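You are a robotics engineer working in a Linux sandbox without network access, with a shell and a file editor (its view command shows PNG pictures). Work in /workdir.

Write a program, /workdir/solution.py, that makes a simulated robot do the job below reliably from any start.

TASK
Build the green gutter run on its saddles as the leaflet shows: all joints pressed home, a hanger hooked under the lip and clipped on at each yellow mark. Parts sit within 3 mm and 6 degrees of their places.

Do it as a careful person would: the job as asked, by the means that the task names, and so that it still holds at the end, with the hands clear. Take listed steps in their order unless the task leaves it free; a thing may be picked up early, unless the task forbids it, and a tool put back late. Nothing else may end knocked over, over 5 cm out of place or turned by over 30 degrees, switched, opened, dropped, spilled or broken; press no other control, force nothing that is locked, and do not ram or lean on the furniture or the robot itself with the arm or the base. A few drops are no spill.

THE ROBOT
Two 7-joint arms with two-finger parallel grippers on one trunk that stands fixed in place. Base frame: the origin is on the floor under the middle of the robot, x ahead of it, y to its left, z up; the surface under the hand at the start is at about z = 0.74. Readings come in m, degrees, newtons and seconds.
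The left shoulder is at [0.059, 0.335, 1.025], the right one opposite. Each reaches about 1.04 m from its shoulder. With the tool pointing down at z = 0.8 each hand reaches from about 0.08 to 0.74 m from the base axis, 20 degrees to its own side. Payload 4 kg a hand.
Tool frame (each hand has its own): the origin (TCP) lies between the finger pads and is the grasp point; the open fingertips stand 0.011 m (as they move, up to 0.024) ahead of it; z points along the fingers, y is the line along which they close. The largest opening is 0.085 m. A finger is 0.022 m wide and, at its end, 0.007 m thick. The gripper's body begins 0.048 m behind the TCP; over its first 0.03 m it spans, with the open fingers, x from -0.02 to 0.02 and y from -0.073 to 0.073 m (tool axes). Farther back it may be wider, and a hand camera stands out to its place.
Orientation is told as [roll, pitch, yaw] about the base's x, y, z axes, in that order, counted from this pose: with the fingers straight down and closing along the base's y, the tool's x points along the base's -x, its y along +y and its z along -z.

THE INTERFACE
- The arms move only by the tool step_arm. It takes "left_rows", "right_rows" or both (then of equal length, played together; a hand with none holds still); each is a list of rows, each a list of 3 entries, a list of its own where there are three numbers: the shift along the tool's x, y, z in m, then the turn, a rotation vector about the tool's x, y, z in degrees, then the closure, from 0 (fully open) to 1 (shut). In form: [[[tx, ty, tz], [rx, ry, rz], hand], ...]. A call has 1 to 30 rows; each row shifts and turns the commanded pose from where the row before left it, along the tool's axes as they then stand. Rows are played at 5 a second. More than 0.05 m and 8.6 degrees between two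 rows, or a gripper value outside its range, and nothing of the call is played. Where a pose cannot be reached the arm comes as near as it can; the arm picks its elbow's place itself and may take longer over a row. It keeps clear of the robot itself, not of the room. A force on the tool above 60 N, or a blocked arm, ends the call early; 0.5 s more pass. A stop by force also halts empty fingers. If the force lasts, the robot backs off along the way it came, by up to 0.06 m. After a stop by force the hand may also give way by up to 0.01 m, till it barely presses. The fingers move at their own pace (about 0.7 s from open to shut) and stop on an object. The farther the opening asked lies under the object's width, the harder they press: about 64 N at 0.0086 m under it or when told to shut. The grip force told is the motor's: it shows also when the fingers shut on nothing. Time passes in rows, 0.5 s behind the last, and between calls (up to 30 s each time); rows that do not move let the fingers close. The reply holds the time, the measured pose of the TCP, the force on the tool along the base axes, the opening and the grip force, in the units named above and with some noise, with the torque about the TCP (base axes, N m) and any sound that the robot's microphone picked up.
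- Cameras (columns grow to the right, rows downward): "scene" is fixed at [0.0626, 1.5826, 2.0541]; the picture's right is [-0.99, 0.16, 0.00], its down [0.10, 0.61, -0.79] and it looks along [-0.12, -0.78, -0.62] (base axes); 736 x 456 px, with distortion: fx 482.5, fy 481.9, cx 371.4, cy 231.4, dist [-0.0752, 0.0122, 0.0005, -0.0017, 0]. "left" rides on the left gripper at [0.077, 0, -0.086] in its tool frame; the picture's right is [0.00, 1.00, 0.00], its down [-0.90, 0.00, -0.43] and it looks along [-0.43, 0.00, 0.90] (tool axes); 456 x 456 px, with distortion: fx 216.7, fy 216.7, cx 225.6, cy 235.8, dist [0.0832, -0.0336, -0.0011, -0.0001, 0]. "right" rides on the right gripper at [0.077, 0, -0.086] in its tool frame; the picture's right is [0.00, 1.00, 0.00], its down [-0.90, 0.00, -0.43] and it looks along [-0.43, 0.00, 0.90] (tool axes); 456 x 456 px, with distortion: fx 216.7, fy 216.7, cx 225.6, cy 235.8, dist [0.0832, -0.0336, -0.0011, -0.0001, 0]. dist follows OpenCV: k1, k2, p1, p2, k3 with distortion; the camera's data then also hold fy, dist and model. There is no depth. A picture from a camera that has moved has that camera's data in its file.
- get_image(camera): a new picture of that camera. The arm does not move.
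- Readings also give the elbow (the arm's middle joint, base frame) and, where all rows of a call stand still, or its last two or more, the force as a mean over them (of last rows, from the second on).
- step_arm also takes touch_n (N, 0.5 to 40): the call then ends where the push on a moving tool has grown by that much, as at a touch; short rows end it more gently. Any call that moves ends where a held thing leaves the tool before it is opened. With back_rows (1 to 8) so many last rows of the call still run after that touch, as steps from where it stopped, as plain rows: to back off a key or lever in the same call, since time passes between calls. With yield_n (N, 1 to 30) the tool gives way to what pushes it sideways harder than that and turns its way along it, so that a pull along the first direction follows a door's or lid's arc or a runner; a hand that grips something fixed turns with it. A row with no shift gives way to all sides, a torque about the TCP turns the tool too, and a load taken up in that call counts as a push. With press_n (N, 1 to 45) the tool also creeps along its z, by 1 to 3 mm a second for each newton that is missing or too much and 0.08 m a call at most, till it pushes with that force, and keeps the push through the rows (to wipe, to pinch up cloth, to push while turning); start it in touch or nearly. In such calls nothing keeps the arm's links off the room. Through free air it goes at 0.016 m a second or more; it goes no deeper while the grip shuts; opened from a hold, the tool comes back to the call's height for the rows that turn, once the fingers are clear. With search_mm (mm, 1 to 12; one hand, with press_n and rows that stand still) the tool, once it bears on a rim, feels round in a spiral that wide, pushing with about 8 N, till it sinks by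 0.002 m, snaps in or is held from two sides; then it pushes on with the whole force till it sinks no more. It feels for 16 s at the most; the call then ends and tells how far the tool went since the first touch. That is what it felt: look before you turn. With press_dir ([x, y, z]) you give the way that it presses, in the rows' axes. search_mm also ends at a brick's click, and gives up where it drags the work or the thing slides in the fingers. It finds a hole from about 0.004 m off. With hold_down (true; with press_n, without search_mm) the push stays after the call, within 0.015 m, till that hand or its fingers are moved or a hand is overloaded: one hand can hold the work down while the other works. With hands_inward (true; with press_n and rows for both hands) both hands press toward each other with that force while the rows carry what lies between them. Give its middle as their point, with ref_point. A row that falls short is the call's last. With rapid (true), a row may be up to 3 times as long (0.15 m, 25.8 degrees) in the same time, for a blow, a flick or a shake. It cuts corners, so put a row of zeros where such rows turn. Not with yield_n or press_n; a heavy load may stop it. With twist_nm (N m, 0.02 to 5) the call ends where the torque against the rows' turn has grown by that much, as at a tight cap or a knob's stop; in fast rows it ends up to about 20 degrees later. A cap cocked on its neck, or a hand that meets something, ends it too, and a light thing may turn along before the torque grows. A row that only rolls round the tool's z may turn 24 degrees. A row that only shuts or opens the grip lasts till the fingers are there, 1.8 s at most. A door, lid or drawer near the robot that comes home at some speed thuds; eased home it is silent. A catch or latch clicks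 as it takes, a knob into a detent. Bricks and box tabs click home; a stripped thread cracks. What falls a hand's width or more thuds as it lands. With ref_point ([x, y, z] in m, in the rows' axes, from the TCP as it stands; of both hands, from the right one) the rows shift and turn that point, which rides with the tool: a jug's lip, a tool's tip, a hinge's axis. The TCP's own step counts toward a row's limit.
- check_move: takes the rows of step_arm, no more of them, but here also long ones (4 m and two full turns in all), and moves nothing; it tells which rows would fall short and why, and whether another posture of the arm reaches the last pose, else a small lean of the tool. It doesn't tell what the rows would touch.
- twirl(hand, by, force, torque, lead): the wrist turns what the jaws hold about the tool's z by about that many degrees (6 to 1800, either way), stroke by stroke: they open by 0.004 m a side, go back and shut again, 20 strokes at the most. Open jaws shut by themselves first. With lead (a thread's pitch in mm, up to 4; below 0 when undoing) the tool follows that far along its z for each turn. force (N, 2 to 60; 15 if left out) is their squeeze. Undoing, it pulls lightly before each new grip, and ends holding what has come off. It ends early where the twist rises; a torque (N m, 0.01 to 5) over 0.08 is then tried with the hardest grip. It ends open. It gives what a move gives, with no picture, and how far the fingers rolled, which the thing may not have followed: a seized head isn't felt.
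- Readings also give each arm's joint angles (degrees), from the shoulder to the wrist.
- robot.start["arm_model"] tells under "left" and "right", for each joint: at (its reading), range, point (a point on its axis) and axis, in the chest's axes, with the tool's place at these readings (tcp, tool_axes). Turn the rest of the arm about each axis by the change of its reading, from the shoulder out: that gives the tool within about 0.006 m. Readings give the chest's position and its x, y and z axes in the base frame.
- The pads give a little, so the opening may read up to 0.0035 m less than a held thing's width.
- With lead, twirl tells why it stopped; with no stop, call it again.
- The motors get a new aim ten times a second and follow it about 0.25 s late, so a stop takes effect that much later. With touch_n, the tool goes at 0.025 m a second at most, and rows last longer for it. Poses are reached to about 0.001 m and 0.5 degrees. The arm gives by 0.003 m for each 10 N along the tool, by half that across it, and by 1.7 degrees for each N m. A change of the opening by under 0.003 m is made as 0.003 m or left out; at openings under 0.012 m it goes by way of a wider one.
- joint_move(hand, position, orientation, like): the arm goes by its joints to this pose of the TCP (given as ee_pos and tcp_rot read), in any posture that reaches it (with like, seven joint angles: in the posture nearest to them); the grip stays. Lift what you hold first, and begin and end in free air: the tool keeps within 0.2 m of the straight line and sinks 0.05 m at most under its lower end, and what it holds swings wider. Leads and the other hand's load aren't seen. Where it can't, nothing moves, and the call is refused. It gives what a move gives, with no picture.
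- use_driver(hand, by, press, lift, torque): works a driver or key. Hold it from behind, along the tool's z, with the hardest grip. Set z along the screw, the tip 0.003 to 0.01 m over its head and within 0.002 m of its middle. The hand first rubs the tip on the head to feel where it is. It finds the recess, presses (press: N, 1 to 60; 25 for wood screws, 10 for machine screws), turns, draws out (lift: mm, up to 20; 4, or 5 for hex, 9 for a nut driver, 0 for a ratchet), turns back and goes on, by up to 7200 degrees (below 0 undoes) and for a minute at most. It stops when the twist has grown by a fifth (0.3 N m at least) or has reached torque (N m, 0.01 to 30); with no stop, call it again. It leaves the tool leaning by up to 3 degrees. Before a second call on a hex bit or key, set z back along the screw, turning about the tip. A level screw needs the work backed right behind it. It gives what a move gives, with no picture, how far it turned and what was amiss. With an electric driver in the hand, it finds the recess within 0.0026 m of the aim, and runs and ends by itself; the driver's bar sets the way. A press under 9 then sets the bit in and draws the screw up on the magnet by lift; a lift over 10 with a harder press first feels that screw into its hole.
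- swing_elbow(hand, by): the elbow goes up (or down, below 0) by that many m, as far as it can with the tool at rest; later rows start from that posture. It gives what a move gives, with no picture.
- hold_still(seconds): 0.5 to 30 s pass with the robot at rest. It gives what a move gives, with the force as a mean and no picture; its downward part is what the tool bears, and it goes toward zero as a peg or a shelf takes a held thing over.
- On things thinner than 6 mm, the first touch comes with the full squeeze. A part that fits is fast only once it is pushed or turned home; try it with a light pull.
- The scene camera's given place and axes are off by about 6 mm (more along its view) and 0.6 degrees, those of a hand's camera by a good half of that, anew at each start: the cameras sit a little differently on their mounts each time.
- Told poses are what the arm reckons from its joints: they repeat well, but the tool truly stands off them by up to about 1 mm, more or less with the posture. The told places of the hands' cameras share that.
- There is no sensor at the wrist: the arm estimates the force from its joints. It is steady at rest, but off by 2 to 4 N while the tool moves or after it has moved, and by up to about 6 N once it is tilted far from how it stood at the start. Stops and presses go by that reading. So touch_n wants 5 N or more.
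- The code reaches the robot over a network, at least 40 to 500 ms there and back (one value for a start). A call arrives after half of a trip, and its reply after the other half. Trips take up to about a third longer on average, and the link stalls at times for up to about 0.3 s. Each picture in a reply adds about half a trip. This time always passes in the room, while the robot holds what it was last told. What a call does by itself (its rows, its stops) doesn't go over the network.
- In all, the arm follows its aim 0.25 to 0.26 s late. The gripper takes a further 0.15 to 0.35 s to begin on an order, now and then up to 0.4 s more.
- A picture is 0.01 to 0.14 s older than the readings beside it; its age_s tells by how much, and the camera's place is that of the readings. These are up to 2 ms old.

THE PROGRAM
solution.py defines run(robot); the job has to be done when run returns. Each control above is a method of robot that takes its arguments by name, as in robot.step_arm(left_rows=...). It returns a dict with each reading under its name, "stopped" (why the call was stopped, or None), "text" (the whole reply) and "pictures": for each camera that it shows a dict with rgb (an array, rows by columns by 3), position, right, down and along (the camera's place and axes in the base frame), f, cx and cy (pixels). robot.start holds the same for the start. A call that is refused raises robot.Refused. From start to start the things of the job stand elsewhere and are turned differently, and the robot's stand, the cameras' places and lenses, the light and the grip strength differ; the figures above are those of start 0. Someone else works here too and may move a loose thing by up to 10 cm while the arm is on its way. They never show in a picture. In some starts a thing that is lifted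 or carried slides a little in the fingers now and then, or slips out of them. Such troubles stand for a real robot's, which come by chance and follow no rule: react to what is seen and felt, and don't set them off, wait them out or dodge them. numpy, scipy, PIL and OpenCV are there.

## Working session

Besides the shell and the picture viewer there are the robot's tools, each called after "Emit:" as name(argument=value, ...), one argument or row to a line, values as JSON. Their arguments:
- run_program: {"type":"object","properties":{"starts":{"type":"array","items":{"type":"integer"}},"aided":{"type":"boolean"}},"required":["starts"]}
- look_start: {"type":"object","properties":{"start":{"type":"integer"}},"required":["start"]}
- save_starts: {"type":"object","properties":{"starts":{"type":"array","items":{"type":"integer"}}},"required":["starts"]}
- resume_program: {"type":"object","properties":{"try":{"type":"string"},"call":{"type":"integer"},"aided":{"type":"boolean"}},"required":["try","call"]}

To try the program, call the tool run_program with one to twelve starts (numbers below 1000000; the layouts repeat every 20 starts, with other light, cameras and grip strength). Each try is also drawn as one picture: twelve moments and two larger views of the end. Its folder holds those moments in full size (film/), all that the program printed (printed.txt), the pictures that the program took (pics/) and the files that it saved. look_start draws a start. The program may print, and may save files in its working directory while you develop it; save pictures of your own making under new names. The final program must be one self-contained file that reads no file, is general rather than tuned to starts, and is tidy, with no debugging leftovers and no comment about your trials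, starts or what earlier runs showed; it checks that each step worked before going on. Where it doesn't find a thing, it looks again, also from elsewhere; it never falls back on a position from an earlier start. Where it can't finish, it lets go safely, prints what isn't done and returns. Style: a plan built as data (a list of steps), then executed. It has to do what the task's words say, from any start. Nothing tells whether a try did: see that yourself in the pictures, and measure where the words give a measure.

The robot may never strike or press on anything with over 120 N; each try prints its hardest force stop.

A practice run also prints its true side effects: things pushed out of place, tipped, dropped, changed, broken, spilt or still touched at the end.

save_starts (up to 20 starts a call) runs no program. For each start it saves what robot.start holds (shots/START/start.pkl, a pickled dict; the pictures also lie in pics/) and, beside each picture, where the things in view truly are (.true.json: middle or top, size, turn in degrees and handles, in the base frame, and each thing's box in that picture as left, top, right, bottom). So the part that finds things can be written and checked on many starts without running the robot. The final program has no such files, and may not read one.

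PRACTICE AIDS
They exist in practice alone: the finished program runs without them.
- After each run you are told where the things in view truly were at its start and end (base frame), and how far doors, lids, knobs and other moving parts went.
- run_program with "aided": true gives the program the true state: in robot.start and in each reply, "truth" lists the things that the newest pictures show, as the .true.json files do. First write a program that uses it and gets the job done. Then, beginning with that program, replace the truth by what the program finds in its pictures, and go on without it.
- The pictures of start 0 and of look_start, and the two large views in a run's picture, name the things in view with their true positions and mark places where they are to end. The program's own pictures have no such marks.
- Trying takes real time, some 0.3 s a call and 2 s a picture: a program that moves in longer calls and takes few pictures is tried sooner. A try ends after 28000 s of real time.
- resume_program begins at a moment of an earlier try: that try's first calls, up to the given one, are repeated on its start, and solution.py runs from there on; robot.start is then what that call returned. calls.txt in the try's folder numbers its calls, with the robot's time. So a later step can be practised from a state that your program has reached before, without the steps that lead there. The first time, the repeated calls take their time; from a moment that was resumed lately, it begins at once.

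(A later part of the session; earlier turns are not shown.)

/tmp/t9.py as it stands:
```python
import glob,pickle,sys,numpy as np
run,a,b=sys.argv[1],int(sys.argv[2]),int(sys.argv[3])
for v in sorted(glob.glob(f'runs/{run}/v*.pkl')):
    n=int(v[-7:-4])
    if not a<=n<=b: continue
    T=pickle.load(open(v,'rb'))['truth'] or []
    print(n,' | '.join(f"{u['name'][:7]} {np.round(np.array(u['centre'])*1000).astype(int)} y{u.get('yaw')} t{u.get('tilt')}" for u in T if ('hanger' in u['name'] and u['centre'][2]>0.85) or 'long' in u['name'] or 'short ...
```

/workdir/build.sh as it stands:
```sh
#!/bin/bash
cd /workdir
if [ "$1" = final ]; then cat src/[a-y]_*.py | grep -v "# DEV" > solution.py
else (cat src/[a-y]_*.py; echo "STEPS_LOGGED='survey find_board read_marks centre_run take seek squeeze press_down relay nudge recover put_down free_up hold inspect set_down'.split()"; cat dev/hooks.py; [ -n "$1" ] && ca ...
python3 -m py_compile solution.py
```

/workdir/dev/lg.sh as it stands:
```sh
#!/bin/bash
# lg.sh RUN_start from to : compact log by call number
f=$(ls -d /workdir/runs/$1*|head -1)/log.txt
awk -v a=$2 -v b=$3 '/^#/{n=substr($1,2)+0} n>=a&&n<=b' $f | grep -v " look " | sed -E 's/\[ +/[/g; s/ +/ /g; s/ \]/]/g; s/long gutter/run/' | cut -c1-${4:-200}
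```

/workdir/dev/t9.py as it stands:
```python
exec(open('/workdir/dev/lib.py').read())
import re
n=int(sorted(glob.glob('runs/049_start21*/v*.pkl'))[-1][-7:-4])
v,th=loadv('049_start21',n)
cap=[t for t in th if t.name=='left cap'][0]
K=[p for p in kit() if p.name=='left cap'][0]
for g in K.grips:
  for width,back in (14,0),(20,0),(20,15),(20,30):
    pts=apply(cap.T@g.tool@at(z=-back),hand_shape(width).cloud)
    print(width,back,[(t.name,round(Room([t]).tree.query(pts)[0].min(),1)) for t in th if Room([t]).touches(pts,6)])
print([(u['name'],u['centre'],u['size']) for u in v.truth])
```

Emit:
resume_program(
  try="113_start674",
  call=450,
  aided=true,
)

```text
start 674: the program ran to its end; ended at 1189 s after 209 calls; force stops 0; side effects: none; picture: runs/117_start674/film.png
truly, at the start (base frame, m): long green gutter middle [0.57, 0.1, 0.833], turned -90.0 degrees; hidden hanger middle [0.407, 0.09, 0.773], turned -90.0 degrees; hidden hanger middle [0.407, 0.015, 0.773], turned -90.0 degrees; hidden hanger middle [0.407, -0.06, 0.773], turned -90.0 degrees; wire leaf strainer middle [0.336, 0.33, 0.789], turned 131.0 degrees; green slip joiner middle [0.407, -0.156, 0.799], turned 0.0 degrees; short green gutter middle [0.407, -0.33, 0.797], turned 0.0 degrees; green left-hand end cap middle [0.572, 0.368, 0.8], turned -180.0 degrees; green right-hand end cap middle [0.572, -0.365, 0.8], turned 0.0 degrees; drop outlet middle [0.45, 0.236, 0.768], turned -51.0 degrees; gutter kit board middle [0.5, 0.0, 0.768], turned -90.0 degrees; orange crew t-shirt middle [0.833, -0.302, 0.784], its own corners (two of the hem, then the upper outer ends) [[0.927, -0.294, 0.743], [0.823, -0.321, 0.742], [0.914, -0.173, 0.752], [0.902, -0.362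, 0.741]], the middle of its top edge [0.723, -0.27, 0.744], 12% lying open
truly, at the end (base frame, m): long green gutter middle [0.57, 0.1, 0.833], turned -90.0 degrees; hidden hanger middle [0.573, 0.216, 0.871], turned -90.0 degrees; hidden hanger middle [0.573, 0.023, 0.871], turned -90.0 degrees; hidden hanger middle [0.573, -0.165, 0.87], turned -90.0 degrees; wire leaf strainer middle [0.592, 0.121, 0.81], turned -150.0 degrees; green slip joiner middle [0.57, -0.061, 0.831], turned 0.0 degrees; short green gutter middle [0.57, -0.158, 0.833], turned 0.0 degrees; green left-hand end cap middle [0.57, 0.255, 0.831], turned -180.0 degrees; green right-hand end cap middle [0.57, -0.248, 0.831], turned 0.0 degrees; drop outlet middle [0.592, 0.12, 0.777], turned -52.0 degrees; clip middle [0.637, 0.216, 0.872], turned to -3.9 degrees (shut -6.0, open 25.0); clip middle [0.637, -0.165, 0.87], turned to -1.4 degrees (shut -6.0, open 25.0); clip middle [0.637, 0.023, 0.872], turned to -3.9 degrees (shut -6.0, open 25.0); gutter kit board middle [0.5, 0.0, 0.768], turned -90.0 degrees; orange crew t-shirt middle [0.833, -0.302, 0.784], its own corners (two of the hem, then the upper outer ends) [[0.927, -0.294, 0.743], [0.823, -0.321, 0.742], [0.914, -0.173, 0.752], [0.902, -0.362, 0.741]], the middle of its top edge [0.723, -0.27, 0.744], 12% lying open; gutter leaflet middle [0.924, 0.112, 0.873], turned -74.0 degrees
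truly, parts that move: clip turns from -6 (shut) to 25 (open) degrees: -3.9 at the start, -3.9 to -1.4 on the way, -1.4 at the end; clip turns from -6 (shut) to 25 (open) degrees: -3.9 at the start, -3.9 to -3.9 on the way, -3.9 at the end; clip turns from -6 (shut) to 25 (open) degrees: -3.9 at the start, -3.9 to -2.7 on the way, -2.7 at the end; clip turns from -6 (shut) to 25 (open) degrees: -1.5 at the start, -1.5 to -1.5 on the way, -1.5 at the end; clip turns from -6 (shut) to 25 (open) degrees: -2.7 at the start, -2.7 to -2.7 on the way, -2.7 at the end; clip turns from -6 (shut) to 25 (open) degrees: -2.7 at the start, -3.9 to -2.7 on the way, -2.7 at the end; clip turns from -6 (shut) to 25 (open) degrees: -2.7 at the start, -2.7 to -2.7 on the way, -2.7 at the end; clip turns from -6 (shut) to 25 (open) degrees: -2.7 at the start, -2.7 to -2.7 on the way, -2.7 at the end
the gutter run is built
```

```bash
cd /workdir; dev/lg.sh 117_start674 450 700 190 | awk '/ALIGN|===|!!!/' | cut -c1-50 | tr '\n' ' ';  python3 /tmp/t9.py 117_start674 450 700 | awk '{print $1,$12-$5,$19-$5,$27-$5,"run",$5}' | uniq -f1 | tr '\n' ';'
```

```text
ALIGN [0.7 1.2] ALIGN [-3.6 -2.9] ALIGN [0.7 2.1] ALIGN [4.6 6.9] ALIGN [-3.2 -1.4] === true === see that each hanger sits at its mark (state 5 ALIGN [-4.1 -2.8] ALIGN [-0.1 0.8] ALIGN [4.9 7.] ALIGN [-2.5 -0.5] ALIGN [-3.2 -1.] ALIGN [-0.1 1.7] === set the run in its place on the saddles (state 452 113 -73 -264 run 103;487 113 -73 -268 run 101;521 113 -69 -269 run 103;562 113 -68 -264 run 104;596 113 -77 -265 run 106;626 116 -76 -265 run 106;655 116 -77 -265 run 100;
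```

```bash
cd /workdir; ./build.sh
```

```text
(no output)
```

Emit:
run_program(
  starts=[682,687,690,691,693,699],
  aided=true,
)

```text
start 682: the program ran to its end; ended at 912 s after 477 calls; force stops 0; side effects: none; picture: runs/118_start682/film.png
truly, at the start (base frame, m): long green gutter middle [0.67, 0.05, 0.833], turned -90.0 degrees; hidden hanger middle [0.507, 0.04, 0.773], turned -90.0 degrees; hidden hanger middle [0.507, -0.035, 0.773], turned -90.0 degrees; hidden hanger middle [0.507, -0.11, 0.773], turned -90.0 degrees; wire leaf strainer middle [0.482, 0.338, 0.789], turned -93.0 degrees; green slip joiner middle [0.507, -0.206, 0.799], turned 0.0 degrees; short green gutter middle [0.507, -0.38, 0.797], turned 0.0 degrees; green left-hand end cap middle [0.672, 0.318, 0.8], turned -180.0 degrees; green right-hand end cap middle [0.672, -0.415, 0.8], turned 0.0 degrees; drop outlet middle [0.58, 0.152, 0.768], turned 6.0 degrees
truly, at the end (base frame, m): long green gutter middle [0.671, 0.05, 0.833], turned -90.0 degrees; hidden hanger middle [0.673, 0.165, 0.871], turned -90.0 degrees; hidden hanger middle [0.673, -0.025, 0.871], turned -90.0 degrees; hidden hanger middle [0.673, -0.215, 0.87], turned -90.0 degrees; wire leaf strainer middle [0.691, 0.072, 0.81], turned 165.0 degrees; green slip joiner middle [0.671, -0.111, 0.831], turned 0.0 degrees; short green gutter middle [0.671, -0.207, 0.833], turned 0.0 degrees; green left-hand end cap middle [0.671, 0.206, 0.831], turned 180.0 degrees; green right-hand end cap middle [0.671, -0.297, 0.831], turned 0.0 degrees; drop outlet middle [0.692, 0.07, 0.777], turned 12.0 degrees; clip middle [0.737, -0.215, 0.871], turned to -1.5 degrees (shut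 -6.0, open 25.0); clip middle [0.737, -0.025, 0.872], turned to -3.9 degrees (shut -6.0, open 25.0); gutter kit board middle [0.6, -0.05, 0.768], turned -90.0 degrees; orange crew t-shirt middle [0.933, -0.352, 0.784], its own corners (two of the hem, then the upper outer ends) [[1.027, -0.344, 0.743], [0.923, -0.371, 0.742], [1.014, -0.223, 0.752], [1.002, -0.412, 0.741]], the middle of its top edge [0.823, -0.32, 0.744], 12% lying open; gutter leaflet middle [1.001, 0.057, 0.873], turned -111.0 degrees
truly, parts that move: clip turns from -6 (shut) to 25 (open) degrees: -6 at the start, -6 to -6 on the way, -6 at the end; clip turns from -6 (shut) to 25 (open) degrees: -6 at the start, -6 to -6 on the way, -6 at the end; clip turns from -6 (shut) to 25 (open) degrees: -6 at the start, -6 to -6 on the way, -6 at the end; clip turns from -6 (shut) to 25 (open) degrees: -6 at the start, -6 to 1.1 on the way, -3.9 at the end; clip turns from -6 (shut) to 25 (open) degrees: -6 at the start, -6 to -6 on the way, -6 at the end; clip turns from -6 (shut) to 25 (open) degrees: -6 at the start, -6 to -6 on the way, -6 at the end; clip turns from -6 (shut) to 25 (open) degrees: -6 at the start, -6 to -6 on the way, -6 at the end; clip turns from -6 (shut) to 25 (open) degrees: -6 at the start, -6 to -6 on the way, -6 at the end
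set the strainer into the outlet: the strainer has slipped out of the hand
the gutter run is built

start 687: the program ran to its end; ended at 989 s after 548 calls; force stops 0; side effects: none; picture: runs/118_start687/film.png
truly, at the start (base frame, m): long green gutter middle [0.52, 0.25, 0.833], turned -90.0 degrees; hidden hanger middle [0.357, 0.24, 0.773], turned -90.0 degrees; hidden hanger middle [0.357, 0.165, 0.773], turned -90.0 degrees; hidden hanger middle [0.357, 0.09, 0.773], turned -90.0 degrees; wire leaf strainer middle [0.346, 0.547, 0.789], turned 92.0 degrees; green slip joiner middle [0.357, -0.006, 0.799], turned 0.0 degrees; short green gutter middle [0.357, -0.18, 0.797], turned 0.0 degrees; green left-hand end cap middle [0.522, 0.518, 0.8], turned -180.0 degrees; green right-hand end cap middle [0.522, -0.215, 0.8], turned 0.0 degrees; drop outlet middle [0.354, 0.314, 0.768], turned 157.0 degrees; gutter kit board middle [0.45, 0.15, 0.768], turned -90.0 degrees
truly, at the end (base frame, m): long green gutter middle [0.52, 0.25, 0.833], turned -90.0 degrees; hidden hanger middle [0.523, 0.366, 0.871], turned -90.0 degrees; hidden hanger middle [0.523, 0.176, 0.871], turned -90.0 degrees; hidden hanger middle [0.523, -0.013, 0.87], turned -90.0 degrees; wire leaf strainer middle [0.541, 0.271, 0.81], turned 82.0 degrees; green slip joiner middle [0.52, 0.089, 0.831], turned 0.0 degrees; short green gutter middle [0.52, -0.007, 0.833], turned 0.0 degrees; green left-hand end cap middle [0.521, 0.406, 0.831], turned 180.0 degrees; green right-hand end cap middle [0.52, -0.097, 0.831], turned 0.0 degrees; drop outlet middle [0.542, 0.27, 0.777], turned 113.0 degrees; clip middle [0.586, -0.013, 0.871], turned to -1.7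 degrees (shut -6.0, open 25.0); clip middle [0.587, 0.176, 0.872], turned to -3.9 degrees (shut -6.0, open 25.0); gutter kit board middle [0.45, 0.15, 0.768], turned -90.0 degrees; orange crew t-shirt middle [0.783, -0.152, 0.784], its own corners (two of the hem, then the upper outer ends) [[0.877, -0.144, 0.743], [0.773, -0.171, 0.742], [0.864, -0.023, 0.752], [0.852, -0.212, 0.741]], the middle of its top edge [0.673, -0.12, 0.744], 12% lying open; gutter leaflet middle [0.871, 0.326, 0.873], turned -101.0 degrees
truly, parts that move: clip turns from -6 (shut) to 25 (open) degrees: -6 at the start, -6 to -6 on the way, -6 at the end; clip turns from -6 (shut) to 25 (open) degrees: -6 at the start, -6 to -6 on the way, -6 at the end; clip turns from -6 (shut) to 25 (open) degrees: -6 at the start, -6 to -6 on the way, -6 at the end; clip turns from -6 (shut) to 25 (open) degrees: -6 at the start, -6 to 2 on the way, -3.9 at the end; clip turns from -6 (shut) to 25 (open) degrees: -6 at the start, -6 to -6 on the way, -6 at the end; clip turns from -6 (shut) to 25 (open) degrees: -6 at the start, -6 to -6 on the way, -6 at the end; clip turns from -6 (shut) to 25 (open) degrees: -6 at the start, -6 to -6 on the way, -6 at the end; clip turns from -6 (shut) to 25 (open) degrees: -6 at the start, -6 to -6 on the way, -6 at the end
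set the strainer into the outlet: the strainer has slipped out of the hand
the gutter run is built

start 690: the program ran to its end; ended at 774 s after 416 calls; force stops 0; side effects: none; picture: runs/118_start690/film.png
truly, at the start (base frame, m): long green gutter middle [0.52, 0.1, 0.833], turned -90.0 degrees; hidden hanger middle [0.357, 0.09, 0.773], turned -90.0 degrees; hidden hanger middle [0.357, 0.015, 0.773], turned -90.0 degrees; hidden hanger middle [0.337, -0.061, 0.773], turned -112.0 degrees; wire leaf strainer middle [0.502, 0.423, 0.789], turned -177.0 degrees; green slip joiner middle [0.357, -0.156, 0.799], turned 0.0 degrees; short green gutter middle [0.357, -0.33, 0.797], turned 0.0 degrees; green left-hand end cap middle [0.522, 0.368, 0.8], turned -180.0 degrees; green right-hand end cap middle [0.522, -0.365, 0.8], turned 0.0 degrees; drop outlet middle [0.34, 0.226, 0.768], turned 134.0 degrees; gutter kit board middle [0.45, 0.0, 0.768], turned -90.0 degrees
truly, at the end (base frame, m): long green gutter middle [0.52, 0.1, 0.833], turned -90.0 degrees; hidden hanger middle [0.523, 0.214, 0.871], turned -90.0 degrees; hidden hanger middle [0.523, 0.025, 0.871], turned -90.0 degrees; hidden hanger middle [0.523, -0.165, 0.87], turned -90.0 degrees; wire leaf strainer middle [0.542, 0.121, 0.81], turned -102.0 degrees; green slip joiner middle [0.52, -0.062, 0.831], turned 0.0 degrees; short green gutter middle [0.52, -0.158, 0.833], turned 0.0 degrees; green left-hand end cap middle [0.52, 0.255, 0.831], turned -180.0 degrees; green right-hand end cap middle [0.52, -0.248, 0.831], turned 0.0 degrees; drop outlet middle [0.542, 0.12, 0.777], turned 123.0 degrees; clip middle [0.587, -0.165, 0.871], turned to -1.5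 degrees (shut -6.0, open 25.0); clip middle [0.587, 0.025, 0.872], turned to -3.9 degrees (shut -6.0, open 25.0); gutter kit board middle [0.45, 0.0, 0.768], turned -90.0 degrees; orange crew t-shirt middle [0.783, -0.302, 0.784], its own corners (two of the hem, then the upper outer ends) [[0.877, -0.294, 0.743], [0.773, -0.321, 0.742], [0.864, -0.173, 0.752], [0.852, -0.362, 0.741]], the middle of its top edge [0.673, -0.27, 0.744], 12% lying open; gutter leaflet middle [0.858, 0.218, 0.873], turned -109.0 degrees
truly, parts that move: clip turns from -6 (shut) to 25 (open) degrees: -6 at the start, -6 to -1.4 on the way, -3.9 at the end; clip turns from -6 (shut) to 25 (open) degrees: -6 at the start, -6 to -6 on the way, -6 at the end; clip turns from -6 (shut) to 25 (open) degrees: -6 at the start, -6 to -6 on the way, -6 at the end; clip turns from -6 (shut) to 25 (open) degrees: -6 at the start, -6 to -6 on the way, -6 at the end; clip turns from -6 (shut) to 25 (open) degrees: -6 at the start, -6 to -6 on the way, -6 at the end; clip turns from -6 (shut) to 25 (open) degrees: -6 at the start, -6 to -6 on the way, -6 at the end; clip turns from -6 (shut) to 25 (open) degrees: -6 at the start, -6 to -6 on the way, -6 at the end; clip turns from -6 (shut) to 25 (open) degrees: -6 at the start, -6 to -6 on the way, -6 at the end
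the gutter run is built

start 691: the program ran to its end; ended at 760 s after 410 calls; force stops 0; side effects: none; picture: runs/118_start691/film.png
truly, at the start (base frame, m): long green gutter middle [0.52, 0.1, 0.833], turned -90.0 degrees; hidden hanger middle [0.357, 0.09, 0.773], turned -90.0 degrees; hidden hanger middle [0.333, 0.013, 0.773], turned -62.0 degrees; hidden hanger middle [0.357, -0.06, 0.773], turned -90.0 degrees; wire leaf strainer middle [0.284, 0.31, 0.789], turned 24.0 degrees; green slip joiner middle [0.357, -0.156, 0.799], turned 0.0 degrees; short green gutter middle [0.357, -0.33, 0.797], turned 0.0 degrees; green left-hand end cap middle [0.522, 0.368, 0.8], turned -180.0 degrees; green right-hand end cap middle [0.522, -0.365, 0.8], turned 0.0 degrees; drop outlet middle [0.322, 0.199, 0.768], turned 122.0 degrees; clip middle [0.389, 0.042, 0.774], turned to -6.0 degrees (shut -6.0, open 25.0); gutter kit board middle [0.45, 0.0, 0.768], turned -90.0 degrees
truly, at the end (base frame, m): long green gutter middle [0.521, 0.1, 0.833], turned -90.0 degrees; hidden hanger middle [0.524, 0.025, 0.871], turned -90.0 degrees; hidden hanger middle [0.523, 0.215, 0.871], turned -90.0 degrees; hidden hanger middle [0.524, -0.164, 0.87], turned -90.0 degrees; wire leaf strainer middle [0.543, 0.122, 0.81], turned -74.0 degrees; green slip joiner middle [0.521, -0.061, 0.831], turned 0.0 degrees; short green gutter middle [0.522, -0.157, 0.833], turned 0.0 degrees; green left-hand end cap middle [0.52, 0.256, 0.831], turned -180.0 degrees; green right-hand end cap middle [0.522, -0.248, 0.831], turned 0.0 degrees; drop outlet middle [0.542, 0.12, 0.777], turned 104.0 degrees; clip middle [0.587, 0.215, 0.872], turned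 to -3.9 degrees (shut -6.0, open 25.0); clip middle [0.588, -0.163, 0.87], turned to -1.5 degrees (shut -6.0, open 25.0); clip middle [0.587, 0.025, 0.872], turned to -3.9 degrees (shut -6.0, open 25.0); gutter kit board middle [0.45, 0.0, 0.768], turned -90.0 degrees; gutter leaflet middle [0.806, 0.102, 0.873], turned -85.0 degrees; orange crew t-shirt middle [0.783, -0.302, 0.784], its own corners (two of the hem, then the upper outer ends) [[0.877, -0.294, 0.743], [0.773, -0.321, 0.742], [0.864, -0.173, 0.752], [0.852, -0.362, 0.741]], the middle of its top edge [0.673, -0.27, 0.744], 12% lying open
truly, parts that move: clip turns from -6 (shut) to 25 (open) degrees: -6 at the start, -6 to 0.9 on the way, -1.5 at the end; clip turns from -6 (shut) to 25 (open) degrees: -6 at the start, -6 to -6 on the way, -6 at the end; clip turns from -6 (shut) to 25 (open) degrees: -6 at the start, -6 to -6 on the way, -6 at the end; clip turns from -6 (shut) to 25 (open) degrees: -6 at the start, -6 to -6 on the way, -6 at the end; clip turns from -6 (shut) to 25 (open) degrees: -6 at the start, -6 to -6 on the way, -6 at the end; clip turns from -6 (shut) to 25 (open) degrees: -6 at the start, -6 to -6 on the way, -6 at the end; clip turns from -6 (shut) to 25 (open) degrees: -6 at the start, -6 to -6 on the way, -6 at the end; clip turns from -6 (shut) to 25 (open) degrees: -6 at the start, -6 to -6 on the way, -6 at the end
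the gutter run is built

start 693: the program ran to its end; ended at 915 s after 470 calls; force stops 0; side effects: none; picture: runs/118_start693/film.png
truly, at the start (base frame, m): long green gutter middle [0.52, 0.1, 0.833], turned -90.0 degrees; hidden hanger middle [0.357, 0.09, 0.773], turned -90.0 degrees; hidden hanger middle [0.365, 0.031, 0.773], turned -104.0 degrees; hidden hanger middle [0.357, -0.06, 0.773], turned -90.0 degrees; wire leaf strainer middle [0.52, 0.439, 0.789], turned 147.0 degrees; green slip joiner middle [0.357, -0.156, 0.799], turned 0.0 degrees; short green gutter middle [0.357, -0.33, 0.797], turned 0.0 degrees; green left-hand end cap middle [0.522, 0.368, 0.8], turned -180.0 degrees; green right-hand end cap middle [0.522, -0.365, 0.8], turned 0.0 degrees; drop outlet middle [0.393, 0.153, 0.768], turned -84.0 degrees; gutter kit board middle [0.45, 0.0, 0.768], turned -90.0 degrees
truly, at the end (base frame, m): long green gutter middle [0.521, 0.1, 0.833], turned -90.0 degrees; hidden hanger middle [0.523, 0.215, 0.871], turned -90.0 degrees; hidden hanger middle [0.524, 0.024, 0.871], turned -90.0 degrees; hidden hanger middle [0.524, -0.165, 0.87], turned -90.0 degrees; wire leaf strainer middle [0.54, 0.121, 0.81], turned -143.0 degrees; green slip joiner middle [0.521, -0.061, 0.831], turned 0.0 degrees; short green gutter middle [0.521, -0.157, 0.833], turned 0.0 degrees; green left-hand end cap middle [0.52, 0.256, 0.831], turned -180.0 degrees; green right-hand end cap middle [0.522, -0.248, 0.831], turned 0.0 degrees; drop outlet middle [0.542, 0.12, 0.777], turned -81.0 degrees; clip middle [0.587, 0.215, 0.872], turned to -3.9 degrees (shut -6.0, open 25.0); clip middle [0.588, -0.165, 0.871], turned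 to -1.5 degrees (shut -6.0, open 25.0); clip middle [0.587, 0.025, 0.872], turned to -3.9 degrees (shut -6.0, open 25.0); gutter kit board middle [0.45, 0.0, 0.768], turned -90.0 degrees; orange crew t-shirt middle [0.783, -0.302, 0.784], its own corners (two of the hem, then the upper outer ends) [[0.877, -0.294, 0.743], [0.773, -0.321, 0.742], [0.864, -0.173, 0.752], [0.852, -0.362, 0.741]], the middle of its top edge [0.673, -0.27, 0.744], 12% lying open; gutter leaflet middle [0.849, 0.138, 0.873], turned -105.0 degrees
truly, parts that move: clip turns from -6 (shut) to 25 (open) degrees: -6 at the start, -6 to -6 on the way, -6 at the end; clip turns from -6 (shut) to 25 (open) degrees: -6 at the start, -6 to -6 on the way, -6 at the end; clip turns from -6 (shut) to 25 (open) degrees: -6 at the start, -6 to 2.5 on the way, -1.5 at the end; clip turns from -6 (shut) to 25 (open) degrees: -6 at the start, -6 to -6 on the way, -6 at the end; clip turns from -6 (shut) to 25 (open) degrees: -6 at the start, -6 to -6 on the way, -6 at the end; clip turns from -6 (shut) to 25 (open) degrees: -6 at the start, -6 to -6 on the way, -6 at the end; clip turns from -6 (shut) to 25 (open) degrees: -6 at the start, -6 to -6 on the way, -6 at the end; clip turns from -6 (shut) to 25 (open) degrees: -6 at the start, -6 to -6 on the way, -6 at the end
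press the joiner onto the long gutter: the joiner has slipped out of the hand
set the strainer into the outlet: the strainer has slipped out of the hand
the gutter run is built

start 699: the program ran to its end; ended at 1039 s after 545 calls; force stops 0; side effects: none; picture: runs/118_start699/film.png
truly, at the start (base frame, m): long green gutter middle [0.62, 0.05, 0.833], turned -90.0 degrees; hidden hanger middle [0.457, 0.04, 0.773], turned -90.0 degrees; hidden hanger middle [0.45, -0.016, 0.773], turned -108.0 degrees; hidden hanger middle [0.437, -0.121, 0.773], turned -121.0 degrees; wire leaf strainer middle [0.43, 0.32, 0.789], turned 147.0 degrees; green slip joiner middle [0.457, -0.206, 0.799], turned 0.0 degrees; short green gutter middle [0.457, -0.38, 0.797], turned 0.0 degrees; green left-hand end cap middle [0.622, 0.318, 0.8], turned -180.0 degrees; green right-hand end cap middle [0.622, -0.415, 0.8], turned 0.0 degrees; drop outlet middle [0.519, 0.155, 0.768], turned 121.0 degrees; gutter kit board middle [0.55, -0.05, 0.768], turned -90.0 degrees
truly, at the end (base frame, m): long green gutter middle [0.62, 0.05, 0.833], turned -90.0 degrees; hidden hanger middle [0.623, -0.024, 0.871], turned -90.0 degrees; hidden hanger middle [0.623, 0.164, 0.871], turned -90.0 degrees; hidden hanger middle [0.623, -0.224, 0.87], turned -90.0 degrees; wire leaf strainer middle [0.642, 0.071, 0.81], turned 150.0 degrees; green slip joiner middle [0.62, -0.111, 0.831], turned 0.0 degrees; short green gutter middle [0.62, -0.207, 0.833], turned 0.0 degrees; green left-hand end cap middle [0.62, 0.205, 0.831], turned -180.0 degrees; green right-hand end cap middle [0.62, -0.298, 0.831], turned 0.0 degrees; drop outlet middle [0.642, 0.07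, 0.777], turned 123.0 degrees; clip middle [0.687, 0.164, 0.872], turned to -3.9 degrees (shut -6.0, open 25.0); clip middle [0.687, -0.224, 0.87], turned to -1.4 degrees (shut -6.0, open 25.0); clip middle [0.687, -0.024, 0.872], turned to -3.9 degrees (shut -6.0, open 25.0); gutter kit board middle [0.55, -0.05, 0.768], turned -90.0 degrees; orange crew t-shirt middle [0.883, -0.352, 0.784], its own corners (two of the hem, then the upper outer ends) [[0.977, -0.344, 0.743], [0.873, -0.371, 0.742], [0.964, -0.223, 0.752], [0.952, -0.412, 0.741]], the middle of its top edge [0.773, -0.32, 0.744], 12% lying open; gutter leaflet middle [0.951, 0.033, 0.873], turned -79.0 degrees
truly, parts that move: clip turns from -6 (shut) to 25 (open) degrees: -6 at the start, -6 to 2.6 on the way, -1.4 at the end; clip turns from -6 (shut) to 25 (open) degrees: -6 at the start, -6 to -6 on the way, -6 at the end; clip turns from -6 (shut) to 25 (open) degrees: -6 at the start, -6 to -6 on the way, -6 at the end; clip turns from -6 (shut) to 25 (open) degrees: -6 at the start, -6 to -6 on the way, -6 at the end; clip turns from -6 (shut) to 25 (open) degrees: -6 at the start, -6 to -6 on the way, -6 at the end; clip turns from -6 (shut) to 25 (open) degrees: -6 at the start, -6 to -6 on the way, -6 at the end; clip turns from -6 (shut) to 25 (open) degrees: -6 at the start, -6 to -6 on the way, -6 at the end; clip turns from -6 (shut) to 25 (open) degrees: -6 at the start, -6 to -6 on the way, -6 at the end
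the gutter run is built
```

```bash
cd /workdir; grep -n "ALIGN\|^===\|marks" runs/118_start699/log.txt | cut -c1-200 | head -80
```

```text
1:=== find the board and the parts (state 0)
49:marks [-74.7 115.1] level 751.1737180478198 [array([-0.2,  1.6, -2.1, -0. ,  0. , -0. ]), array([ 2.1,  1.3, -0.1,  0. ,  0. ,  0. ])]
50:=== press the joiner onto the long gutter (state 29)
93:=== press the short gutter into the joiner (state 62)
147:=== find the yellow marks (state 107)
148:--- read_marks [] real 404
152:marks [-264.6  -74.7  115.1] level 751.1737180478198 [array([-0.2,  1.6, -2.1, -0. ,  0. , -0. ]), array([ 2.1,  1.3, -0.1,  0. ,  0. ,  0. ])]
153:=== hook and clip on hanger 1 (state 109)
213:ALIGN [ 15.    0.5  -0.3 -16.6]
214:=== hook and clip on hanger 2 (state 152)
279:ALIGN [1.1 1.9]
280:=== hook and clip on hanger 3 (state 197)
345:ALIGN [-1.5 -0.2]
346:=== press the outlet into its hole (state 243)
398:=== set the strainer into the outlet (state 279)
454:=== press on the left cap (state 316)
493:=== press on the right cap (state 347)
532:=== see that each hanger sits at its mark (state 378)
552:ALIGN [15.2  0.3 -0.1]
588:ALIGN [-4.1 -3.2]
624:ALIGN [3.6]
660:ALIGN [16.6  1.2  0.5]
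696:ALIGN []
709:ALIGN [0.6 2.2]
720:ALIGN [-1.8  0. ]
721:=== set the run in its place on the saddles (state 511)
```

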